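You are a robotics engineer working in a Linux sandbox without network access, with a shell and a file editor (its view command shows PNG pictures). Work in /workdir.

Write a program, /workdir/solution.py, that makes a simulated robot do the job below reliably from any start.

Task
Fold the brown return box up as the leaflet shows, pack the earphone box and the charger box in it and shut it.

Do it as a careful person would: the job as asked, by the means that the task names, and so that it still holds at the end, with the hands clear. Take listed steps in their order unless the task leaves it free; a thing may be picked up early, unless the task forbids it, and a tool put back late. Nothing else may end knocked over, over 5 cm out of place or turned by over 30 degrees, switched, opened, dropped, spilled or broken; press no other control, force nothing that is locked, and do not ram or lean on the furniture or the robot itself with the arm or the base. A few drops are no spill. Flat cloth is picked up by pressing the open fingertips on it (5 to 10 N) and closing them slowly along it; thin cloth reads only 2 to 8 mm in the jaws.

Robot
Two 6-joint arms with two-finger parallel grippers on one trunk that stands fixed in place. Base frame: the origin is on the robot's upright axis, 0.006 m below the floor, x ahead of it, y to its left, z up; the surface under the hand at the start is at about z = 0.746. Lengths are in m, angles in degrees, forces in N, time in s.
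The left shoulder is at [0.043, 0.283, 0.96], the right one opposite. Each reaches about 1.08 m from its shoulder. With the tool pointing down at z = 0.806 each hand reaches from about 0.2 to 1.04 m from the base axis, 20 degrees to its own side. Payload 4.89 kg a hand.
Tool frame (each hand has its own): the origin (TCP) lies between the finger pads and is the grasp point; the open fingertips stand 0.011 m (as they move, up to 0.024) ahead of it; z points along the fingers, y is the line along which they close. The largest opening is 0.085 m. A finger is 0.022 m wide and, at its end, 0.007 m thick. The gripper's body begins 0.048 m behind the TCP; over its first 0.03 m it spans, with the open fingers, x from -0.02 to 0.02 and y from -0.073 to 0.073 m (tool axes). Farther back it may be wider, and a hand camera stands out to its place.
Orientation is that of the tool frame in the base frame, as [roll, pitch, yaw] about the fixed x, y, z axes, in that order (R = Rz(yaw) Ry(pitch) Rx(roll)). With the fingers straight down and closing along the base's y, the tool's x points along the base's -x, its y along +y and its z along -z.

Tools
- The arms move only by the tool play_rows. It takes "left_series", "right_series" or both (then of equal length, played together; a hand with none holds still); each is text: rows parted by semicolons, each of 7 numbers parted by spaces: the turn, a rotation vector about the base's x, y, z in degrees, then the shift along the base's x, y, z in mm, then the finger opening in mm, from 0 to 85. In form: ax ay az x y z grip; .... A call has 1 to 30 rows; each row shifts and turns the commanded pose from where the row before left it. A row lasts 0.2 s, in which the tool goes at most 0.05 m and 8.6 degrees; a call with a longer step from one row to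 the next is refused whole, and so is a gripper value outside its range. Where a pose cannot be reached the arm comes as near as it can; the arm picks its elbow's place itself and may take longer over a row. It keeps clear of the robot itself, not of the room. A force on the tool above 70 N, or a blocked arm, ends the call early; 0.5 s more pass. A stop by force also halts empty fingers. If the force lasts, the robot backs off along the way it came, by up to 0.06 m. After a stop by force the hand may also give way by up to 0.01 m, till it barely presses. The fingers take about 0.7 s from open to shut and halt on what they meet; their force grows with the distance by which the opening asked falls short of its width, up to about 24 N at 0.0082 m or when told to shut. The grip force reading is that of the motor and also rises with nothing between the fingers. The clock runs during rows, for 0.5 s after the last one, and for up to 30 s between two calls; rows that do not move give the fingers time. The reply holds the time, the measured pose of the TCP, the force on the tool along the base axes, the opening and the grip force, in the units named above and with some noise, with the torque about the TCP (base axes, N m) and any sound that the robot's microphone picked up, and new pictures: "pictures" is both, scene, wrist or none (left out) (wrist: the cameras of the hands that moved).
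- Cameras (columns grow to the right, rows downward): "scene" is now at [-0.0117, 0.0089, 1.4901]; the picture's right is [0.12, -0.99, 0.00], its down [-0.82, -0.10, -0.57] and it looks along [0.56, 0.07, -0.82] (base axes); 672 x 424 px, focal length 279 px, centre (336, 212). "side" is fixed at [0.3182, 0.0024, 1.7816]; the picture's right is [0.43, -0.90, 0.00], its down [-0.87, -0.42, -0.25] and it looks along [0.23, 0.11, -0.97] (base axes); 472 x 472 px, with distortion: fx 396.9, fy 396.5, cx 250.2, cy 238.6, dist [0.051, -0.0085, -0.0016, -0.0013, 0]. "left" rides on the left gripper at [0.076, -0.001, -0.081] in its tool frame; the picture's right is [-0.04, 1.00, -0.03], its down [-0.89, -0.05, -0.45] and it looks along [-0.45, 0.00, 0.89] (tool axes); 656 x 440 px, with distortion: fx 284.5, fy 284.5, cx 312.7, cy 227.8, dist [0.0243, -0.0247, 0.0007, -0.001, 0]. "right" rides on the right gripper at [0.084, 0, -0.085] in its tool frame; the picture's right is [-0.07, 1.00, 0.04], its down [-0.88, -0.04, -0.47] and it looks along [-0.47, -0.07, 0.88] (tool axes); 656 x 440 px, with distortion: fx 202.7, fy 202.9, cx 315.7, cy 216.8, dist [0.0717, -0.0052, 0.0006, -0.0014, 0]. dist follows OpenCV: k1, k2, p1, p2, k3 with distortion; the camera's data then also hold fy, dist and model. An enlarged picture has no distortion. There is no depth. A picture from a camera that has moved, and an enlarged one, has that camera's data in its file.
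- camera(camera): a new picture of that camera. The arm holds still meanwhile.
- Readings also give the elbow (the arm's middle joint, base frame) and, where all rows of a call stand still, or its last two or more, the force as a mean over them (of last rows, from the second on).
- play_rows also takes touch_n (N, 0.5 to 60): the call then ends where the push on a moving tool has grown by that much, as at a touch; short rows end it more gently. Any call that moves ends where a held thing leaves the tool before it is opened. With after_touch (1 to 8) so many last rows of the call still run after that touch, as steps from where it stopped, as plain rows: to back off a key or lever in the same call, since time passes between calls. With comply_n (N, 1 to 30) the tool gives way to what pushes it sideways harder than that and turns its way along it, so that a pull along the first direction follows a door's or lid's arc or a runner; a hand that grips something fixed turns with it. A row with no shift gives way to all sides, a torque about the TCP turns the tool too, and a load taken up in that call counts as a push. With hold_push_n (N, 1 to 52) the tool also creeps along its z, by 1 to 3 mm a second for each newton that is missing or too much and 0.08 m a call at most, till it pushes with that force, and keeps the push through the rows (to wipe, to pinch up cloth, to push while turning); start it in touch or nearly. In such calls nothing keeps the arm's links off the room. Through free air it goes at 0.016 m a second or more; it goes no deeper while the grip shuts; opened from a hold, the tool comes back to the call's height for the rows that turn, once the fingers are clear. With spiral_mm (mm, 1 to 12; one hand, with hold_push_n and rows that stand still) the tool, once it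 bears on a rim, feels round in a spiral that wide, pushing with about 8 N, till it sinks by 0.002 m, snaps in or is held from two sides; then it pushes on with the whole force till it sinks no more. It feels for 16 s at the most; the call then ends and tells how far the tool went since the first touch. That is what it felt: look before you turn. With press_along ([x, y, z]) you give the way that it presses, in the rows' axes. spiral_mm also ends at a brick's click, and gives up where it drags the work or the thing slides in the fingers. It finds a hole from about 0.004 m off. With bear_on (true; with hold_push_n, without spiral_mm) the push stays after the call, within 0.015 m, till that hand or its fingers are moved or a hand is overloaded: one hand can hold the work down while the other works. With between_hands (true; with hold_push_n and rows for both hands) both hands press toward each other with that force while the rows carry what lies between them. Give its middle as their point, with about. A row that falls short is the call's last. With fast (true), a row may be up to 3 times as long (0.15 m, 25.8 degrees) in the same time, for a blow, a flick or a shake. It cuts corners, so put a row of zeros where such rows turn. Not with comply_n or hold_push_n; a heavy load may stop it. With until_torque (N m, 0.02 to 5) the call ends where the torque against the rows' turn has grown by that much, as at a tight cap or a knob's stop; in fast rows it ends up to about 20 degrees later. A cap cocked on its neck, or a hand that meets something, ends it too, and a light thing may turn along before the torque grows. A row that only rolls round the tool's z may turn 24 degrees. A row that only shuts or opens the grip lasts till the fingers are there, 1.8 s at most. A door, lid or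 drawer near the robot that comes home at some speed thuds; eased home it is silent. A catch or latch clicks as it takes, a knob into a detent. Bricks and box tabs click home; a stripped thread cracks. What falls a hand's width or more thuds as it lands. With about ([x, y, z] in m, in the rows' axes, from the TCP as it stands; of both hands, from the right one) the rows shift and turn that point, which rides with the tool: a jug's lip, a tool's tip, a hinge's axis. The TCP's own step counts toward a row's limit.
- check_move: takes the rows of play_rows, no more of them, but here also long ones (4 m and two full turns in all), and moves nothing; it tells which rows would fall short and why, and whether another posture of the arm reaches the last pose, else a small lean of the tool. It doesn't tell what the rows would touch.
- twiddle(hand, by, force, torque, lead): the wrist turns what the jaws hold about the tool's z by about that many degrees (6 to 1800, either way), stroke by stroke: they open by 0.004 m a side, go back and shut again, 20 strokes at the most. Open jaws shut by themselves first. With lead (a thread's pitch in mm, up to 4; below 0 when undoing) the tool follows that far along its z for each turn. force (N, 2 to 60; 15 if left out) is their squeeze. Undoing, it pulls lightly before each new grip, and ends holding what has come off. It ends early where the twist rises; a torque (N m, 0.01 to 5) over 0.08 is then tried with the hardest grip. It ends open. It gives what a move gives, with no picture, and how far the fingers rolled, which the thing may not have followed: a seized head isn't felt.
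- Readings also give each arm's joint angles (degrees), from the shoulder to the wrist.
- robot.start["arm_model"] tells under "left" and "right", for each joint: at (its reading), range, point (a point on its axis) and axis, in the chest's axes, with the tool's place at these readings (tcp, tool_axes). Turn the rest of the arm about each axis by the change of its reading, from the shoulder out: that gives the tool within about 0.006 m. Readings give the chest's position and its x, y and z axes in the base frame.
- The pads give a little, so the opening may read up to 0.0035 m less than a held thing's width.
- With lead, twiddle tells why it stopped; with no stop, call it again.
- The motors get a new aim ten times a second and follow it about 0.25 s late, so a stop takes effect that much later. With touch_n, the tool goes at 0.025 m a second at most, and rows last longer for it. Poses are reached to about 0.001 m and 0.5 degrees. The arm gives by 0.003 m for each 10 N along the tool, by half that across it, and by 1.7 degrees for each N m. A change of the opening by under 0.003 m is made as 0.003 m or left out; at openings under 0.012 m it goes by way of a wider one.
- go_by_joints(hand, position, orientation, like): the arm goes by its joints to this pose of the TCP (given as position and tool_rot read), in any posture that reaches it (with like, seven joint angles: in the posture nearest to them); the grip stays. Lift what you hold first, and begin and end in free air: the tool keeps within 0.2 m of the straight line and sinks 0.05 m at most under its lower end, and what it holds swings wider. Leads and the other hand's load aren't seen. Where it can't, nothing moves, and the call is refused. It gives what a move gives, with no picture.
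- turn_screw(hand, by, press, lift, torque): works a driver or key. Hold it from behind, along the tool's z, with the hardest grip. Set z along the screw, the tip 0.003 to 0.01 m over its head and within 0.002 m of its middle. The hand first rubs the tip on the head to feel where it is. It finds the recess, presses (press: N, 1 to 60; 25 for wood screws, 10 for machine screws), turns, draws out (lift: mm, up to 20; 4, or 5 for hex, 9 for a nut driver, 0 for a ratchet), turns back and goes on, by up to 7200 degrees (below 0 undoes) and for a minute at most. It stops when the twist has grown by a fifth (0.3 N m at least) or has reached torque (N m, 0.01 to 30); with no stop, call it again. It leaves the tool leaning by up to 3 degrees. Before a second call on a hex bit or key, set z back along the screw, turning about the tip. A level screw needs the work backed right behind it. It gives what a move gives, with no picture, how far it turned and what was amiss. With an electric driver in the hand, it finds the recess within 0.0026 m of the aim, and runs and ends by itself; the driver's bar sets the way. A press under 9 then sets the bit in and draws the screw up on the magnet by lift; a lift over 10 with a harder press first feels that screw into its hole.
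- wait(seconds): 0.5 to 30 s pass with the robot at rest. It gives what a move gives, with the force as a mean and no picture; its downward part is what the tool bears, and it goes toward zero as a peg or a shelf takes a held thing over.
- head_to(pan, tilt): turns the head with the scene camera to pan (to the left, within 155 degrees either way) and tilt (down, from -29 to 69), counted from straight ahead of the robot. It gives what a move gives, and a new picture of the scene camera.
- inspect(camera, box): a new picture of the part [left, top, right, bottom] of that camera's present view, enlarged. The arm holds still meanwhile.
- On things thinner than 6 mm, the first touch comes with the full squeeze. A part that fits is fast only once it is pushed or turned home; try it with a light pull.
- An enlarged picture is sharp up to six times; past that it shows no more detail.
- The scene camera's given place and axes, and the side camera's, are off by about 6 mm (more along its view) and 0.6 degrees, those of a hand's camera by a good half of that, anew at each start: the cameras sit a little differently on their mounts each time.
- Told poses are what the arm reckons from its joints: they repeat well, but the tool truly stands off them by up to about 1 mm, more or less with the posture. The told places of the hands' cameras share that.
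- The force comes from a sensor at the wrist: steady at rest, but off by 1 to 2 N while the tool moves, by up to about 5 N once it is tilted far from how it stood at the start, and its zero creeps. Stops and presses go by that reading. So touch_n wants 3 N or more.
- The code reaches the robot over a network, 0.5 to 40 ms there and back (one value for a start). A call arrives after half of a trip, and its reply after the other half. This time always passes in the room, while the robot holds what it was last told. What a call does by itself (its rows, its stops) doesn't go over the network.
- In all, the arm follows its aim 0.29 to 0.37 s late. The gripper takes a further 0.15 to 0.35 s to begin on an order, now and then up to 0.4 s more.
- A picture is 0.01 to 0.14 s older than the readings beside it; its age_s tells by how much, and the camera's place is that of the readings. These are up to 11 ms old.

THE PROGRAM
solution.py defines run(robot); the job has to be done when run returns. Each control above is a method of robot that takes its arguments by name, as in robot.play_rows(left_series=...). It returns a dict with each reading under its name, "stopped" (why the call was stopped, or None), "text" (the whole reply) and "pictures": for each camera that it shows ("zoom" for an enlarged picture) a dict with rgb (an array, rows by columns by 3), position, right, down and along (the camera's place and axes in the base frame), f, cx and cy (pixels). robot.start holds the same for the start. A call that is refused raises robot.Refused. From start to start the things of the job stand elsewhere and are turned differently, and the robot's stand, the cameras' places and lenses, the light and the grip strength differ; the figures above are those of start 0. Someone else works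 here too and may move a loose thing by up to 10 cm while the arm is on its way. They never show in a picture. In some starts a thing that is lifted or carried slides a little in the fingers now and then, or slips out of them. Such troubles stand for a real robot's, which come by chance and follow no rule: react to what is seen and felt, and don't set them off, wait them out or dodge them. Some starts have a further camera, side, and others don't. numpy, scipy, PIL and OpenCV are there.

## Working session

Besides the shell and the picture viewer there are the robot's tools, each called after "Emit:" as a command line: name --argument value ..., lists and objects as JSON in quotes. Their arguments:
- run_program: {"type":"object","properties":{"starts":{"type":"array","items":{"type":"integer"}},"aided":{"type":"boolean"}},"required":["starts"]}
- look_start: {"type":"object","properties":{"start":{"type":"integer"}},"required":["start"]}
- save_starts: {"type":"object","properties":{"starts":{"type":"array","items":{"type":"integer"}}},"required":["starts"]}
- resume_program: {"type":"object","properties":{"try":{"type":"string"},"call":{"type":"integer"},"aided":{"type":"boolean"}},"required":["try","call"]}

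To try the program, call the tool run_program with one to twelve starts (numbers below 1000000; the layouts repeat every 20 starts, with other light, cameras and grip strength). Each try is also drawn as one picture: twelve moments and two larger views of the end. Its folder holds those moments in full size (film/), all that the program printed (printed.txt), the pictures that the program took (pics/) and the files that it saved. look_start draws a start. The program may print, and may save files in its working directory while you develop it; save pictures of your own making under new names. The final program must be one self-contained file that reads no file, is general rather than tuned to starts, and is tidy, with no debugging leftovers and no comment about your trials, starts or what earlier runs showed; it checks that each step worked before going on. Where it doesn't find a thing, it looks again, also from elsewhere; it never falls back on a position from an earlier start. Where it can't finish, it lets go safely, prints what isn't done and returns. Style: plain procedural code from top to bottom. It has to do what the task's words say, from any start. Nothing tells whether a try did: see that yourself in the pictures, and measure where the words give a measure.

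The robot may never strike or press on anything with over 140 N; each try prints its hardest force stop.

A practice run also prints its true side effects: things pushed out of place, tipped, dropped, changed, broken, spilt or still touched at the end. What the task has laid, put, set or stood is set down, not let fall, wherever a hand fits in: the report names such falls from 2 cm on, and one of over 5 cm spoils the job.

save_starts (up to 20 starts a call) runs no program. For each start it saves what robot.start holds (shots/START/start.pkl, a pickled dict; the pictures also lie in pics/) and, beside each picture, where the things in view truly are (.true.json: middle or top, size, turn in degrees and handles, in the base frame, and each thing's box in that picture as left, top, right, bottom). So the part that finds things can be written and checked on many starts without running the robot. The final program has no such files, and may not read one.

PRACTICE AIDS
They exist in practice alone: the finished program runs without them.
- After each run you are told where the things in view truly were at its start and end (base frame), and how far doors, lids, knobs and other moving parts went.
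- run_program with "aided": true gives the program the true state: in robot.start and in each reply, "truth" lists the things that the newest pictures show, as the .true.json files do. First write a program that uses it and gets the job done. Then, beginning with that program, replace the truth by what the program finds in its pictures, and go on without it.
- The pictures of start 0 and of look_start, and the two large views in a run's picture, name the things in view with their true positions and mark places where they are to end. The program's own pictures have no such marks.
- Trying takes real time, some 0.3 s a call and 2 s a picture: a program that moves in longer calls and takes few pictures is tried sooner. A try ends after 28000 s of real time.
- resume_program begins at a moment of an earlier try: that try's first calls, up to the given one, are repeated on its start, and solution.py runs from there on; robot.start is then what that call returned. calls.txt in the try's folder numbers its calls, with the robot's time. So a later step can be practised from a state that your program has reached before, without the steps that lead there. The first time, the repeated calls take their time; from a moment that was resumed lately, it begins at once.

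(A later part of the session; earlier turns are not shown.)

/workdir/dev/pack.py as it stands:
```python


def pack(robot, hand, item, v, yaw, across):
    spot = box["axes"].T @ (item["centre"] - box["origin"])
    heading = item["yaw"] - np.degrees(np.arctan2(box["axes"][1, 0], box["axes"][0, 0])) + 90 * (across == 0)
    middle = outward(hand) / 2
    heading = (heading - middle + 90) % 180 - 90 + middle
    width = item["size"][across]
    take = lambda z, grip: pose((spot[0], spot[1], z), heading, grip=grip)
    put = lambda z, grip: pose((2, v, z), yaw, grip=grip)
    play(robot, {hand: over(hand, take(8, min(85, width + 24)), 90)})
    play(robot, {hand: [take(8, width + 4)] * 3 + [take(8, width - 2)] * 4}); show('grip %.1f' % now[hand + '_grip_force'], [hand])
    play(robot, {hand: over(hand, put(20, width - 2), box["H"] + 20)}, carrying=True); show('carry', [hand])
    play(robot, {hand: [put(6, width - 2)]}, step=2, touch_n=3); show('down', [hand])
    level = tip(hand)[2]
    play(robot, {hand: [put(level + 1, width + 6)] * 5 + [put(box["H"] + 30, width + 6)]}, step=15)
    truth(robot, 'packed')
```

View /workdir/tmp/s.png

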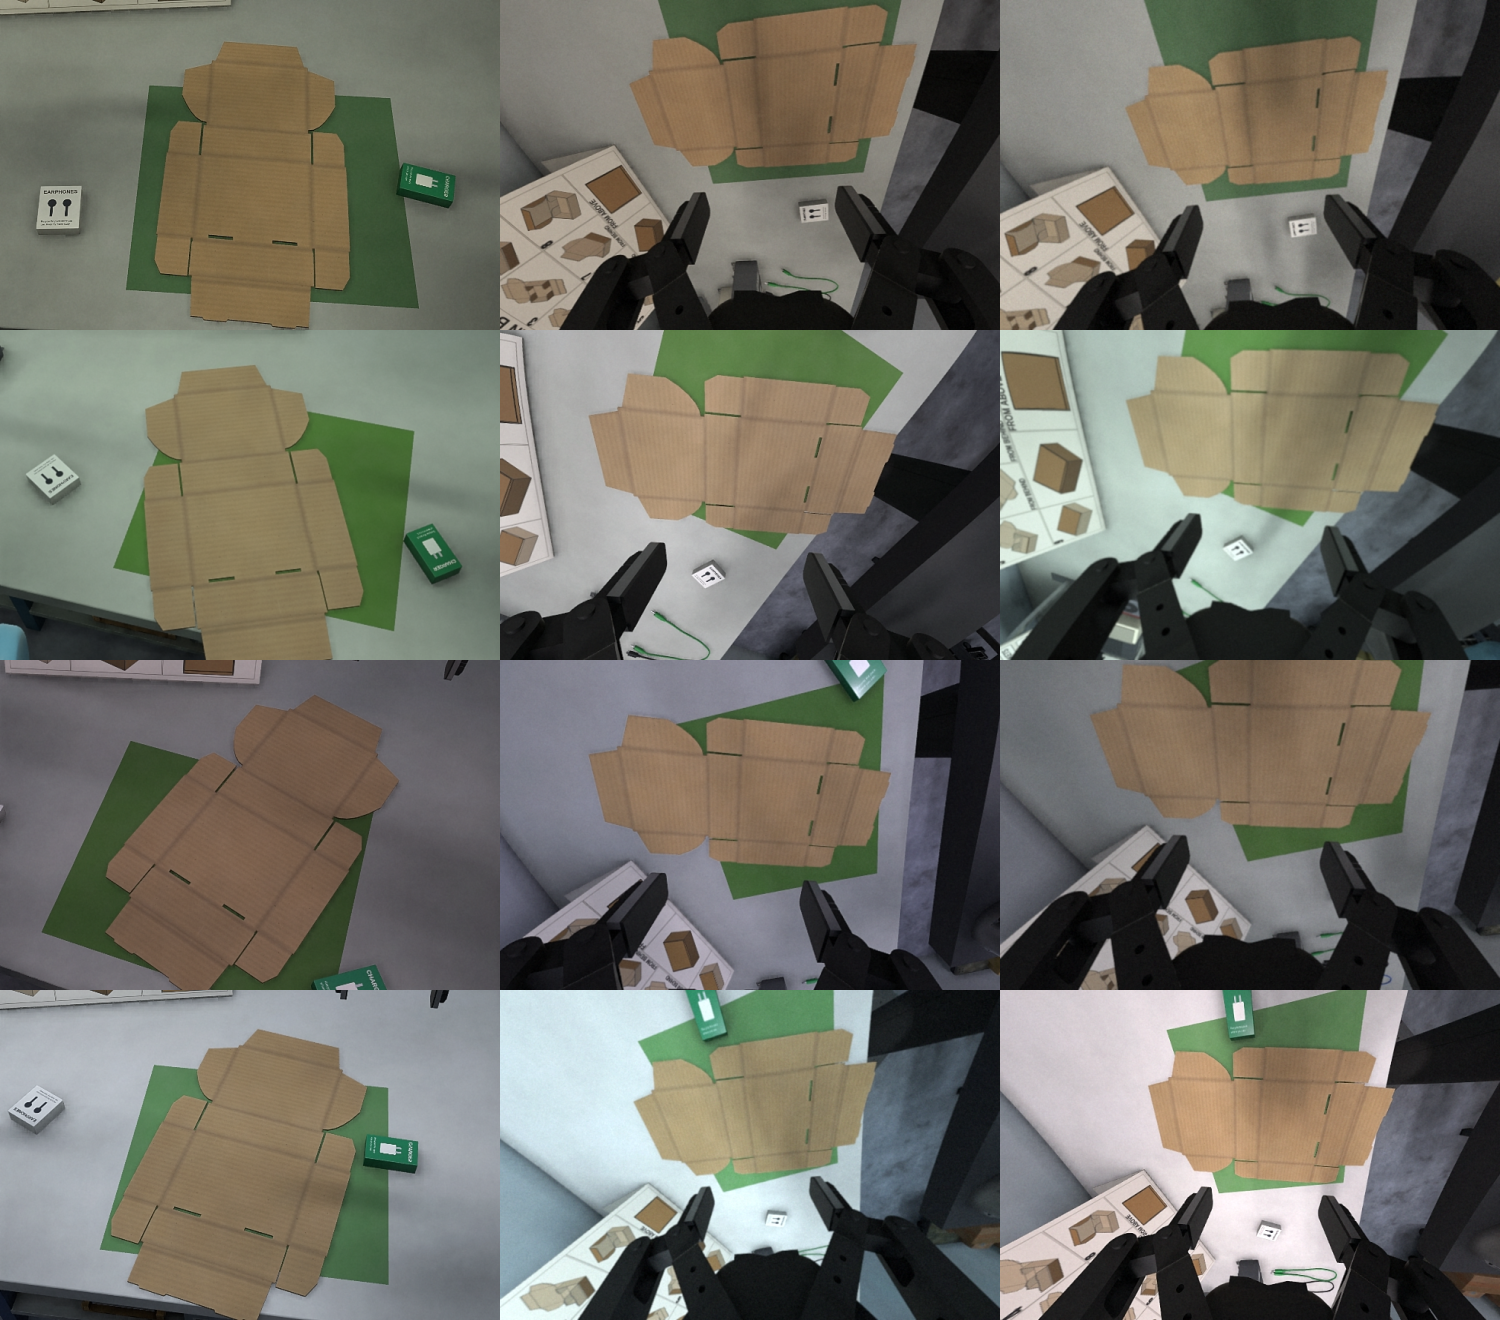

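```bash
cd /workdir && ls dev && cat dev/mk.sh && cat dev/motion.py
```

```text
dbg.py
dims.py
e1.py
e2.py
fold.py
g.py
lg.sh
lib0.py
lid.py
log.sh
mk.sh
motion.py
ortho.py
ov.py
pack.py
sheet.py
t.py
t_front.py
tops.py
cd /workdir; cat dev/motion.py dev/fold.py dev/lid.py dev/pack.py dev/dbg.py dev/t.py > solution.py; python3 -m py_compile solution.py && date
import re

import cv2
import numpy as np
from scipy.optimize import least_squares
from scipy.spatial.transform import Rotation

HANDS = ("left", "right")
SIDE = {"left": 1, "right": -1}
OTHER = {"left": "right", "right": "left"}
UP = np.array([0.0, 0.0, 1.0])
CARD = 2.6
FINGERTIP = np.array([(a * x, b * y, z) for x, y, z in ((11, 6, 0), (7, 13, -7)) for a in (-1, 1) for b in (-1, 1)])

now = {}
aim = {}
box = {}


class Trouble(Exception):
    pass


def turn(axis, degrees):
    return Rotation.from_rotvec(np.multiply(axis, degrees, dtype=float), degrees=True).as_matrix()


def cos(degrees):
    return np.cos(np.radians(degrees))


def sin(degrees):
    return np.sin(np.radians(degrees))


def note(reply):
    heard = " ".join(re.findall(r"heard:.*", reply.get("text", "")))
    now.update(reply, clicks=now.get("clicks", 0) + heard.count("click"))
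    return reply


def measured(hand):
    rotation = Rotation.from_euler("xyz", now[hand + "_tool_rot"], degrees=True).as_matrix()
    return np.array(now[hand + "_position"]) * 1000, rotation


def sync(hand):
    aim[hand] = measured(hand) + (aim[hand][2],)


def tip_ahead(grip):
    return 24 - 57.5 * (0.995 - np.sqrt(1 - ((grip / 2 - 5.7) / 57.5) ** 2))


def between(a, b, share):
    swing = Rotation.from_matrix(b[1] @ a[1].T).as_rotvec(degrees=True)
    return a[0] + (b[0] - a[0]) * share, turn(swing, share) @ a[1], a[2] + (b[2] - a[2]) * share


def play(robot, paths, step=30, swing=7, loaded=False, carrying=False, **options):
    if not loaded:
        for hand in paths:
            sync(hand)
    last = {hand: aim[hand] for hand in paths}
    rows = []
    for i in range(max(len(path) for path in paths.values())):
        goal = {hand: path[min(i, len(path) - 1)] for hand, path in paths.items()}
        count = 1 + int(max(max(np.linalg.norm(goal[h][0] - last[h][0]) / step,
                                np.degrees(Rotation.from_matrix(goal[h][1] @ last[h][1].T).magnitude()) / swing)
                            for h in paths))
        rows += [{h: between(last[h], goal[h], (k + 1) / count) for h in paths} for k in range(count)]
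        last = goal
    while rows:
        series = {}
        for hand in paths:
            lines = []
            for row in rows[:30]:
                place, rotation, grip = row[hand]
                swung = Rotation.from_matrix(rotation @ aim[hand][1].T).as_rotvec(degrees=True)
                lines.append(" ".join("%.3f" % x for x in (*swung, *(place - aim[hand][0]), grip)))
                aim[hand] = row[hand]
            series[hand + "_series"] = "; ".join(lines)
        reply = note(robot.play_rows(**series, **options))
        short = re.search(r"out of reach.*?row (\d+)", reply["text"])
        let_go = re.search(r"row (\d+).*left the tool", reply["stopped"] or "")
        if short or reply["stopped"]:
            for hand in paths:
                sync(hand)
            if reply["stopped"] and (carrying or not let_go):
                return reply["stopped"]
            rest = rows[int((short or let_go).group(1)):]
            if short and not rest:
                return "out of reach"
            return play(robot, {hand: [row[hand] for row in rest or rows[-1:]] for hand in paths}, carrying=carrying, **options)
        rows = rows[30:]
    return None


def to_base(point):
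    return box["origin"] + box["axes"] @ np.asarray(point, float)


def pose(point, yaw=0, lean=(0, 0), grip=0):
    rotation = box["axes"] @ turn((-lean[1], lean[0], 0), 1) @ turn(UP, yaw) @ np.diag([-1.0, 1.0, -1.0])
    return to_base(point) - rotation[:, 2] * tip_ahead(grip), rotation, grip


def touching(point, normal, yaw, lean, gap=0):
    corners = FINGERTIP @ pose(point, yaw, lean)[1].T @ box["axes"]
    return pose(np.add(point, np.multiply(normal, gap - min(corners @ normal))), yaw, lean)


def tip(hand):
    place, rotation = measured(hand)
    return box["axes"].T @ (place + rotation[:, 2] * tip_ahead(aim[hand][2]) - box["origin"])


def force(hand):
    return box["axes"].T @ np.array(now[hand + "_force"])


def shifted(start, shift):
    return start[0] + box["axes"] @ np.asarray(shift, float), start[1], start[2]


def at_height(start, height):
    return shifted(start, (0, 0, height + box["origin"][2] - (start[0] + start[1][:, 2] * tip_ahead(start[2]))[2]))


def over(hand, goal, height=90):
    sync(hand)
    return [at_height(aim[hand], max(height, tip(hand)[2])), at_height(goal, height), goal]


def dwell(robot, hand, seconds):
    play(robot, {hand: [aim[hand]] * int(seconds * 5)}, loaded=True)


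def outward(hand):
    return -90 * SIDE[hand]


def park(robot, hand, yaw=0, height=140):
    play(robot, {hand: over(hand, pose((0, SIDE[hand] * 250, height), yaw), height)})
```

```bash
cd /workdir && cat dev/fold.py && cat dev/t_front.py
```

```text
def hold(robot, hand, u, v, lean=None, push=30, level=0):
    lean = lean or (0, 26 * SIDE[hand])
    play(robot, {hand: over(hand, pose((u, v, level + 16), outward(hand), lean), 110)})
    play(robot, {hand: [pose((u, v, level - 2), outward(hand), lean)]}, step=2, touch_n=4)
    box["pin"] = hand, tip(hand)
    relief = (aim[hand][0] - (0.07 * push, 0, 0),) + aim[hand][1:]
    play(robot, {hand: [aim[hand]] + [relief] * 5}, step=0.7, hold_push_n=push, bear_on=True, press_along=[0, 0, -1])


def follow():
    hand, spot = box["pin"]
    box["origin"] = to_base((tip(hand) - spot) * (1, 1, 0))


def lift_edge(robot, hand, hinge, out, length, squeeze=12, angle=68):
    yaw = outward(hand) if out[0] else 0
    place = lambda r, z: pose((hinge[0] + out[0] * r, hinge[1] + out[1] * r, z), yaw)
    play(robot, {hand: over(hand, place(length + 13, 6))})
    play(robot, {hand: [place(length + 13, -6)]}, step=1, touch_n=3)
    floor = tip(hand)[2] - 0.6
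    radius = length - 1
    for _ in range(6):
        play(robot, {hand: [place(radius + 6, floor)] * 3}, step=3, loaded=True)
        missing = squeeze - force(hand)[:2] @ out
        if missing < 1.5:
            break
        radius -= min(3, missing / 3.2)
    show('squeeze %.1f floor %.1f' % (radius - length, floor), [hand])
    arc = [place(radius * cos(a) + 6, floor + radius * sin(a)) for a in np.linspace(0, angle, 24)]
    play(robot, {hand: arc}, loaded=True)
    show('arc', [hand])
    play(robot, {hand: [place(radius * cos(angle) + 6, length + 12)]}, step=5, loaded=True)


def crease(robot, hand, hinge, out, length, angle, seconds, lean):
    yaw = outward(hand) if out[0] else 0
    place = lambda r, z: pose((hinge[0] + out[0] * r, hinge[1] + out[1] * r, z), yaw, lean)
    play(robot, {hand: [place(length + 18, length + 12), place(length + 18, 9)]}, step=20)
    radius = length - 12
    tilt = np.dot(lean, out)
    def behind(a):
        off = CARD / 2 + 6 * abs(sin(a + tilt))
        return place(radius * cos(a) + off * sin(a), CARD / 2 + radius * sin(a) - off * cos(a))
    play(robot, {hand: [behind(a) for a in np.linspace(30, angle, 16)]}, step=8)
    dwell(robot, hand, seconds)
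    show('crease', [hand]); truth(robot)
    play(robot, {hand: [behind(a) for a in np.linspace(angle, 60, 10)] + [place(length + 10, length + 10)]}, step=10, loaded=True)


def fold_side(robot, hand):
    s = SIDE[hand]
    W, H = box["W"], box["H"]
    lift_edge(robot, hand, (0, s * W / 2), (0, s), H)
    follow()
    truth(robot, 'lifted')
    crease(robot, hand, (0, s * W / 2), (0, s), H, 169, 1, (0, 20 * s))
    follow()
    truth(robot, 'side done')


def fold_ear(robot, hand, end, angle=160):
    s = SIDE[hand]
    hinge = np.array([end * (box["D"] / 2 - 3.3), s * (box["W"] / 2 + 2)])
    def behind(a, radius=42, z=27, clear=0):
        off = CARD / 2 + 11 * abs(cos(a)) + 6 * abs(sin(a)) + clear
        spot = hinge + radius * np.array([end * cos(a), -s * sin(a)]) + off * np.array([end * sin(a), s * cos(a)])
        return pose((*spot, z), outward(hand), (0, 12 * s))
    play(robot, {hand: over(hand, behind(-70, clear=4), 80)})
    play(robot, {hand: [behind(a) for a in np.linspace(-70, angle, 24)]}, step=10)
    dwell(robot, hand, 1)
    show('ear', [hand]); truth(robot)
    play(robot, {hand: [behind(angle - 15), behind(angle - 30), behind(angle - 45), behind(angle - 45, z=80)]}, step=10)
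    truth(robot, 'ear done')


def straighten_side(robot, hand):
    s = SIDE[hand]
    place = lambda v: pose((0, s * (box["W"] / 2 + v), box["H"] - 12), 0, (0, 20 * s))
    play(robot, {hand: over(hand, place(32), 80)})
    play(robot, {hand: [place(7), place(7), place(22)]}, step=5)


def lift_front(robot, hand):
    D, H = box["D"], box["H"]
    lift_edge(robot, hand, (-D / 2 - H - 6.5, 0), (-1, 0), H - 2.6, squeeze=14, angle=66)
    follow()
    truth(robot, 'lifted')


def at_front(hand, u, z, lean, grip=0):
    middle = (u - grip / 2 * cos(lean) - box["D"] / 2, 15 * SIDE[hand], z - grip / 2 * sin(lean))
    return pose(middle, outward(hand), (-lean, 0), grip)


def bend_front(robot, hand):
    H = box["H"]
    def swing(radius, first, last):
        return [at_front(hand, -radius * cos(a) - 7, max(9, radius * sin(a)), 30) for a in np.linspace(first, last, 14)]
    play(robot, {hand: [at_front(hand, -2 * H - 20, H + 12, 30), at_front(hand, -2 * H - 20, 9, 30)]}, step=20)
    play(robot, {hand: swing(H + 32, 8, 75) + swing(H + 32, 75, 25)[::2] + swing(H + 30, 25, 92)}, step=12)
    show('push 2', [hand]); truth(robot)
    for P in [(12, H + 28, 30), (23, H + 15, 22), (27, H + 2, 15), (27, H - 10, 8), (26, H - 21, 0)]:
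        play(robot, {hand: [at_front(hand, *P)] * 3}, step=5, swing=4, loaded=True)
        show('P %s' % np.array(P), [hand]); truth(robot)
    away = [(26, H + 2, 10), (25, H + 20, 20), (0, H + 40, 30), (-60, H + 45, 40)]
    play(robot, {hand: [at_front(hand, *point) for point in away]}, step=12, loaded=True)
    truth(robot, 'released')


def roll_front(robot, hand):
    H = box["H"]
    def straddle(u, z):
        return at_front(hand, u + 85 * cos(46), z + 85 * sin(46), 46, 85)
    def jaws(a):
        radius = np.interp(a, (140, 155), (H - 15, H - 6))
        u = 4.5 + radius * sin(a) - 1.3 * cos(a)
        z = H + 4.5 + radius * cos(a) + 1.3 * sin(a)
        lean = np.interp(a, (50, 65, 90, 130, 160), (48, 43, 30, 15, 0))
        return at_front(hand, u, max(z, 14), lean, (u + 1.5) / cos(lean))
    play(robot, {hand: [straddle(-100, 80)] * 4}, step=20)
    play(robot, {hand: [straddle(-45, 22)] + [straddle((9 - H) * cos(a) - 1, (H - 9) * sin(a)) for a in range(40, 91, 5)]}, step=10)
    show('upright', [hand]); truth(robot)
    play(robot, {hand: [between(aim[hand], jaws(50), k) for k in (.2, .4, .6, .8, 1, 1, 1)]}, loaded=True)
    show('landed %.1f' % jaws(50)[2], [hand]); truth(robot)
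    a0 = 50
    for a1 in (80, 100, 120, 140, 155, 175):
        play(robot, {hand: [jaws(a) for a in np.arange(a0 + 5, a1 + 1, 5)] + [jaws(a1)] * 3}, step=6, loaded=True); a0 = a1
        show('roll %d %.1f' % (a1, jaws(a1)[2]), [hand]); truth(robot)


def lock_front(robot, hand):
    D, H = box["D"], box["H"]
    other = OTHER[hand]
    s = SIDE[other]
    top = lambda z: pose((5 - D / 2, s * (box["W"] / 2 - 35), z), outward(other), (0, 26 * s))
    gap = lambda grip: at_front(hand, 3.2 + grip / 2, 14, 0, grip)
    clicks = now["clicks"]
    play(robot, {hand: [gap(0)] * 4}, loaded=True); show('pinch', [hand]); truth(robot)
    play(robot, {other: over(other, top(H + 20), H + 40)})
    play(robot, {other: [top(H)]}, step=2, touch_n=4)
    for push in (28, 34, 40):
        play(robot, {other: [aim[other]] * 5}, hold_push_n=push, press_along=[0, 0, -1], bear_on=True)
        for grip in (14, 10.7, 0, 14):
            if now["clicks"] < clicks + 2:
                play(robot, {hand: [gap(grip)] * 4}, loaded=True); show('grip %.1f' % grip); truth(robot)
        if now["clicks"] >= clicks + 2:
            break
    else:
        raise Trouble("the tabs do not click home")
    play(robot, {hand: [gap(22)] * 2}, loaded=True)
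    play(robot, {other: [aim[other]] * 6}, hold_push_n=38, press_along=[0, 0, -1], loaded=True); show('press'); truth(robot)
    play(robot, {hand: [gap(30)] * 3 + [shifted(gap(30), (0, 0, H + 20))], other: [top(H + 40)]})
    truth(robot, 'front done')
def run(robot):
    begin(robot); true_box(robot)
    W, D, H = box['W'], box['D'], box['H']
    park(robot, 'left')
    hold(robot, 'right', 0, -(W / 2 - 60)); show('hold')
    fold_side(robot, 'left')
    park(robot, 'right')
    hold(robot, 'left', 0, W / 2 - 60); show('hold')
    fold_side(robot, 'right')
    fold_ear(robot, 'right', -1); fold_ear(robot, 'right', 1); straighten_side(robot, 'right')
    park(robot, 'right', 90); park(robot, 'left', -90)
    hold(robot, 'right', D / 2 - 40, -(W / 2 - 60)); show('hold')
    fold_ear(robot, 'left', 1); fold_ear(robot, 'left', -1); straighten_side(robot, 'left'); follow()
    hold(robot, 'right', D / 2 - 12, 0); lift_front(robot, 'left'); bend_front(robot, 'left'); roll_front(robot, 'left'); lock_front(robot, 'left')
    park(robot, 'left'); park(robot, 'right'); truth(robot, 'end'); zoom(robot, (0, 0, 20), 160)
```

```bash
cd /workdir && cat dev/lid.py dev/pack.py dev/dbg.py dev/t.py dev/ortho.py
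```

```text
def move_tray(robot, hand, front, yaw):
    jaws = lambda grip: at_front(hand, 3.2 + grip / 2, box["H"] - 28, 0, grip)
    play(robot, {hand: over(hand, jaws(45), 80) + [jaws(0)] * 6})
    path = []
    for axes in (box["axes"], turn(UP, yaw)):
        box.update(axes=axes, origin=np.append(front, box["origin"][2]) + axes[:, 0] * box["D"] / 2)
        path.append(jaws(0))
    play(robot, {hand: path}, step=10, swing=2, loaded=True)
    play(robot, {hand: [jaws(40)] * 5 + [at_height(jaws(40), 90)]})
    truth(robot, 'moved')


def on_tray(reach, height, tilt):
    return np.array([box["D"] / 2 - reach * cos(tilt) + height * sin(tilt), 0, CARD / 2 + reach * sin(tilt) + height * cos(tilt)])


def fold_back(robot, hand):
    def place(tilt, gap):
        lean = np.interp(tilt, (30, 90), (25, 5))
        return pose(on_tray(box["D"] + CARD / 2 + gap, 14, tilt) - (6 * cos(lean), 0, 6 * sin(lean)), outward(hand), (-lean, 0))
    play(robot, {hand: over(hand, place(0, 12)) + [place(0, 4)]})
    play(robot, {hand: [place(0, -3)] * 3}, step=2); show('squeeze', [hand])
    for a in (0, 30, 60):
        play(robot, {hand: [place(tilt, -3) for tilt in range(a, a + 31, 3)]}, step=12, loaded=True); show('tilt', [hand]); truth(robot)
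    play(robot, {hand: [place(tilt, -3) for tilt in range(90, 44, -3)] + [place(45, 25)]}, step=12, loaded=True)
    follow(); truth(robot, 'back done')


def fold_wing(robot, hand):
    s = SIDE[hand]
    hinge = (box["D"] / 2 + box["H"] + 0.6 * box["L"], s * (box["W"] / 2 - 4.4))
    lift_edge(robot, hand, hinge, (0, s), box["wing"])
    follow(); truth(robot, 'lifted')
    crease(robot, hand, hinge, (0, s), box["wing"], 180, 1, (0, 20 * s))
    follow(); truth(robot, 'wing done')


def fold_flap(robot, hand):
    hinge = (box["D"] / 2 + box["H"] + box["L"], 40 * SIDE[hand])
    lift_edge(robot, hand, hinge, (1, 0), box["flap"])
    follow(); truth(robot, 'lifted')
    crease(robot, hand, hinge, (1, 0), box["flap"], 108, 0.4, (0, 0))
    follow(); truth(robot, 'flap done')


def lower_tray(robot, hand):
    D, H = box["D"], box["H"]
    other, s = OTHER[hand], SIDE[hand]
    place = lambda tilt: pose(on_tray(D - 3.2, H + CARD / 2, tilt) + (6 * min(1, tilt / 30), 30 * s, 3), outward(hand), (0, 15 * s))
    play(robot, {hand: over(hand, place(62), 190)})
    play(robot, {hand: [place(tilt) for tilt in range(60, -1, -4)] + [place(0)] * 2}, step=12); show('down'); truth(robot)
    follow()
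    box["pin"] = hand, tip(hand)
    play(robot, {hand: [aim[hand]] * 5}, hold_push_n=20, bear_on=True, press_along=[0, 0, -1])
    sync(other)
    hinge, (place0, rotation, grip) = to_base((D / 2, 0, CARD / 2)), aim[other]
    swings = [turn(box["axes"][:, 1], -a) for a in range(0, 57, 4)]
    play(robot, {other: [(hinge + swing @ (place0 - hinge), swing @ rotation, grip) for swing in swings]}, step=12)
    show('let up'); truth(robot)


def on_cover(hand, angles, along, v, lean, gap=0):
    angles = np.cumsum(angles)
    lengths = np.append([box["H"], box["L"]][:len(angles) - 1], along)
    point = (box["D"] / 2 + lengths @ cos(angles), v * SIDE[hand], CARD / 2 + lengths @ sin(angles))
    normal = (sin(angles[-1]), 0, -cos(angles[-1]))
    return touching(point, normal, outward(hand), (lean[0], lean[1] * SIDE[hand]), CARD / 2 + gap)


def about_back_crease(start, angle):
    hinge, swing = to_base((box["D"] / 2, 0, CARD / 2)), turn(box["axes"][:, 1], -angle)
    return hinge + swing @ (start[0] - hinge), swing @ start[1], start[2]


def peg(hand, back, lid, gap=0):
    lean = np.interp(back + lid, (75, 125), (50, 22))
    rim = 27 * cos(lean) * max(0, cos(back + lid)) + 6 * max(0, cos(back + lid))
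    facing = back + lid
    return on_cover(hand, (back, lid), box["L"] - 18 - 17 * sin(min(90, facing)), box["W"] / 2 - 25, (0, lean), gap + rim)


def raise_lid(robot, hand):
    D, H, L, W = box["D"], box["H"], box["L"], box["W"]
    other, s = OTHER[hand], SIDE[hand]
    def wing(grip):
        rotation = pose((0, 0, 0), 0, (0, 6 * s))[1] @ turn((0, 1, 0), 18)
        return to_base((D / 2 + H + 0.6 * L, -s * (W / 2 - 5.6), 24)) - rotation[:, 2] * tip_ahead(grip), rotation, grip
    play(robot, {other: over(other, wing(36), 110) + [wing(0)] * 6})
    play(robot, {other: [about_back_crease(wing(0), a) for a in range(0, 37, 4)]}, step=12); show('lifted', [other]); truth(robot)
    play(robot, {hand: over(hand, shifted(peg(hand, 24, 0), (0, 60 * s, 0)), 130) + [peg(hand, 24, 0), peg(hand, 34, 0)]}); show('peg'); truth(robot)
    free = about_back_crease(wing(30), 36)
    play(robot, {other: [free] * 5 + [(free[0] - 45 * free[1][:, 2],) + free[1:]]}); truth(robot)
    hold(robot, other, 7 - D / 2, -30 * s, (-45, 0), 20, H + 5)
    for a in (30, 60):
        play(robot, {hand: [peg(hand, angle, 0) for angle in range(a + 5, a + 31, 5)]}, step=15); show('back', [hand]); truth(robot)
    for a in (0, 30):
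        play(robot, {hand: [peg(hand, 92, lid) for lid in range(a, a + 26, 5)]}, step=15); show('lid', [hand]); truth(robot)
    follow()


def tuck_flap(robot, hand):
    D, H, L = box["D"], box["H"], box["L"]
    other = OTHER[hand]
    flap = lambda lid, bend, lean, gap=0: on_cover(hand, (90, lid, bend), 26, 20, (-lean, 8), gap)
    lid = lambda angle, gap=0: peg(other, 92, angle, gap)
    rear = lambda z, gap: on_cover(other, (90,), z, -20, (0, 26), gap)
    sync(hand)
    play(robot, {hand: [shifted(aim[hand], (-8, 0, 12)), shifted(aim[hand], (-55, 0, 18)), shifted(flap(65, 58, 15), (-45, 0, 20))]})
    for a in (60,):
        play(robot, {other: [lid(a), lid(a + 5), lid(a + 5)]}, step=8); show('lid', [other]); truth(robot)
    play(robot, {hand: [flap(65, 58, 15, 25), flap(65, 64, 15)]}, step=8); show('took'); truth(robot)
    play(robot, {other: [lid(65, 25), rear(H + 50, 25), rear(H - 22, 25)]}); truth(robot, 'alone')
    play(robot, {other: [rear(H - 22, 0)]}, step=5); show('stop'); truth(robot)
    for bend, lean in ((80, 25), (95, 32), (108, 35)):
        play(robot, {hand: [flap(66, bend, lean)] * 3, other: [aim[other]]}, step=4, loaded=True); show('flap'); truth(robot)
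    for angle in (70, 73, 76):
        play(robot, {hand: [flap(angle, 108, 35)] * 3, other: [aim[other]]}, step=4, loaded=True); show('in'); truth(robot)
    play(robot, {other: [rear(H - 22, 10), rear(H + 40, 10), lid(76, 30)]}); show('free'); truth(robot)
    play(robot, {other: [lid(77)]}, step=5); show('on lid'); truth(robot)
    play(robot, {hand: [flap(76, 108, 35, 10), shifted(flap(76, 108, 35, 10), (-40, 0, 30))]}); truth(robot)
    for angle in (82, 87, 90):
        play(robot, {other: [lid(angle)] * 3}, step=3, loaded=True); show('down', [other]); truth(robot)
    play(robot, {other: [aim[other]] * 6}, hold_push_n=12, press_along=[0, 0, -1], loaded=True); show('press', [other]); truth(robot)
    play(robot, {other: [lid(90, 60)]}, step=8); truth(robot, 'released')


def pack(robot, hand, item, v, yaw, across):
    spot = box["axes"].T @ (item["centre"] - box["origin"])
    heading = item["yaw"] - np.degrees(np.arctan2(box["axes"][1, 0], box["axes"][0, 0])) + 90 * (across == 0)
    middle = outward(hand) / 2
    heading = (heading - middle + 90) % 180 - 90 + middle
    width = item["size"][across]
    take = lambda z, grip: pose((spot[0], spot[1], z), heading, grip=grip)
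    put = lambda z, grip: pose((2, v, z), yaw, grip=grip)
    play(robot, {hand: over(hand, take(8, min(85, width + 24)), 90)})
    play(robot, {hand: [take(8, width + 4)] * 3 + [take(8, width - 2)] * 4}); show('grip %.1f' % now[hand + '_grip_force'], [hand])
    play(robot, {hand: over(hand, put(20, width - 2), box["H"] + 20)}, carrying=True); show('carry', [hand])
    play(robot, {hand: [put(6, width - 2)]}, step=2, touch_n=3); show('down', [hand])
    level = tip(hand)[2]
    play(robot, {hand: [put(level + 1, width + 6)] * 5 + [put(box["H"] + 30, width + 6)]}, step=15)
    truth(robot, 'packed')


# ---- debugging only
import builtins, pickle
np.set_printoptions(suppress=True, precision=1, linewidth=200)
def print(*a):
    with open('log.txt', 'a') as f: builtins.print(*a, file=f)
def show(tag, hs=HANDS):
    print(tag, 't=%.0f' % now['t'], *[f"| {h[0]} {tip(h)} err {box['axes'].T@(measured(h)[0]-aim[h][0])} F {force(h)} w {now[h+'_grip_width']*1000:.1f}" for h in hs])
TR = {}
def take_truth(r):
    T = {t['name'].replace('brown return box', '').strip(): t for t in r.get('truth', [])}; TR.update(T); return T
def truth(robot, tag='', cam='side'):
    T = take_truth(robot.camera(camera=cam))
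    off = (box['axes'].T @ (np.array(T['']['centre']) * 1000 - box['origin']), round(T['']['yaw'] + 90 - float(np.degrees(np.arctan2(box['axes'][1, 0], box['axes'][0, 0]))), 1), T['']['tilt']) if '' in T else ()
    print('  T', tag, *off, ' '.join(sorted('%s=%.0f' % (''.join(w[0] for w in k.split()), t['now']) for k, t in T.items() if 'now' in t and abs(t['now']) > 0.5)))
    return T
def true_box(robot):
    T = take_truth(robot.start)
    b = T['']; c = np.array(b['centre']) * 1000; c[2] -= 1.4
    a = np.radians(b['yaw'] + 90); u = np.array([np.cos(a), np.sin(a), 0])
    Q = np.array([T[k][f] for k in ['lid flap', 'lid', 'back wall', 'front wall', 'wall top', 'inner wall', ''] for f in ('pivot', 'centre') if k in T and f in T[k]])[:, :2]
    w = np.linalg.svd(Q - Q.mean(0))[2][0]; w *= np.sign(w @ u[:2])
    box.update(origin=c, axes=turn(UP, np.degrees(np.arctan2(w[1], w[0]))), W=b['size'][0] * 1000, D=b['size'][1] * 1000, H=np.mean([np.linalg.norm(np.subtract(T[k]['pivot'], T[k]['centre'])) for k in ('back wall', 'front wall', 'left side', 'right side') if k in T]) * 2000)
    print({k: np.round(v, 4).tolist() for k, v in box.items()})
def dproject(pic, P):
    d = np.asarray(P) / 1000 - pic['position']; z = d @ pic['along']
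    return np.array([pic['f'] * (d @ pic['right']) / z + pic['cx'], pic['f'] * (d @ pic['down']) / z + pic['cy']])
CAMS = {}
def zoom(robot, p, rad, cam='scene'):
    if cam not in CAMS or cam in HANDS: CAMS[cam] = robot.camera(camera=cam)['pictures'][cam]
    pic = CAMS[cam]; P = to_base(p)
    q = dproject(pic, P); s = rad / 1000 * pic['f'] / np.linalg.norm(P / 1000 - pic['position']); h, w = pic['rgb'].shape[:2]
    return robot.inspect(camera=cam, box=[max(0, int(q[0] - s)), max(0, int(q[1] - s*.7)), min(w, int(q[0] + s)), min(h, int(q[1] + s*.7))])
_note = note
def note(r):
    if r.get('stopped') and 'as was asked' not in r['stopped']: print('   STOPPED', r['stopped'][:250])
    for l in r.get('text', '').split('\n'):
        if 'out of reach' in l or not l.startswith(('t:', 'taken', 'left', 'right', 'chest', 'head', 'stop')) and l.strip(): print('   TEXT', l[:250])
    return _note(r)
def begin(robot):
    note(robot.start if 'left_position' in robot.start else robot.wait(seconds=0.5))
    for h in HANDS: aim[h] = measured(h) + (min(85, now[h + '_grip_width'] * 1000),)
BOXES = {4: ([575.0, 32.0, 746.6], 9.35, 190, 141, 50.6), 7: ([466.0, -11.0, 736.6], 3.8, 161, 139, 51.5)}
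def resume_box(robot):
    size = take_truth(robot.camera(camera='side'))['']['size']
    o, a, W, D, H = min(BOXES.values(), key=lambda b: abs(b[2] - size[0] * 1000) + abs(b[3] - size[1] * 1000))
    box.update(origin=np.array(o, float), axes=turn(UP, a), W=W, D=D, H=H)
    for h in HANDS:
        if aim[h][2] < 3: aim[h] = aim[h][:2] + (0,)
def retrack(robot):
    T = take_truth(robot.camera(camera='side'))
    if '' in T: box['origin'][:2] = np.array(T['']['centre'][:2]) * 1000
def probe(robot, hand, x, y, lean, vlean=0):
    box.update(origin=np.array([0, 0, box['origin'][2]]), axes=np.eye(3))
    sync(hand); last = aim[hand]; rows = []
    for g in (pose((450, y, 150), outward(hand)), pose((x, y, 60), outward(hand), (-lean, vlean))):
        rows.append(' '.join('%.2f' % k for k in (*Rotation.from_matrix(g[1] @ last[1].T).as_rotvec(degrees=True), *(g[0] - last[0]), 0))); last = g
    return robot.check_move(**{hand + '_series': '; '.join(rows)})['text']
def run(robot):
    begin(robot); true_box(robot)
    pickle.dump((box, TR), open('truth.pkl', 'wb'))
    zoom(robot, (50, 0, 0), 330)
    for hand in HANDS:
        play(robot, {OTHER[hand]: [pose((0, 0, 250), 0, grip=85)[:0] + (np.array([480, -330 * SIDE[hand], 1000.]), np.diag([-1., 1, -1]), 85)]}, step=45, swing=8.5)
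        for yaw in (0, -outward(hand), 0, outward(hand)):
            play(robot, {hand: [pose((60, 0, 250), yaw, grip=85)]}, step=45, swing=8.5)
            if yaw: robot.camera(camera=hand)
    play(robot, {'right': [(np.array([480, -330, 1000.]), np.diag([-1., 1, -1]), 85)]}, step=45, swing=8.5)
    zoom(robot, (50, 0, 0), 330); truth(robot)
    if abs(box['W'] - 161) < 1 and abs(box['D'] - 139) < 1:
        print(probe(robot, 'left', 450, 0, 20)); print(probe(robot, 'left', 280, 200, 45))
        for lean in (30, 46):
            for x in (400, 370, 340, 310, 280, 250, 220):
                print(lean, x, *['X' if 'short by' in probe(robot, 'left', x, y, lean) else '.' for y in range(-200, 201, 50)])
import json,sys,numpy as np,cv2
def load(p):
    d=json.load(open(p[:-4]+'.json')); d={k:(np.array(v) if isinstance(v,list) else v) for k,v in d.items()}; d['rgb']=cv2.imread(p)[:,:,::-1].copy(); return d
def project(pic,P):
    d=P-pic['position']; z=d@pic['along']; x=d@pic['right']/z; y=d@pic['down']/z
    if 'dist' in pic:
        k1,k2,p1,p2,k3=pic['dist']; r=x*x+y*y; g=1+k1*r+k2*r*r+k3*r**3
        x,y=x*g+2*p1*x*y+p2*(r+2*x*x),y*g+p1*(r+2*y*y)+2*p2*x*y
    return np.stack([pic['f']*x+pic['cx'],pic.get('fy',pic['f'])*y+pic['cy']],-1)
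if __name__=='__main__':
    pic=load('runs/002_start6/pics/007_zoom.png')
    c=np.array([0.487,0.116,0.739]); a=np.radians(22); u=np.array([np.cos(a),np.sin(a),0]); v=np.array([-u[1],u[0],0])
    U,V=np.meshgrid(np.arange(-220,350,.4),np.arange(170,-170,-.4))
    P=c+U[...,None]*u/1000+V[...,None]*v/1000
    q=project(pic,P).astype(np.float32)
    im=cv2.remap(pic['rgb'],q[...,0],q[...,1],cv2.INTER_CUBIC)[:,:,::-1].copy()
    for x in range(-200,350,50):
        cv2.line(im,(int((x+220)/.4),0),(int((x+220)/.4),20),(0,0,255)); cv2.putText(im,str(x),(int((x+220)/.4),32),0,.5,(0,0,255))
    for x in range(-150,170,50):
        cv2.line(im,(0,int((170-x)/.4)),(20,int((170-x)/.4)),(0,0,255)); cv2.putText(im,str(x),(22,int((170-x)/.4)),0,.5,(0,0,255))
    cv2.imwrite('tmp/o.png',im)
```

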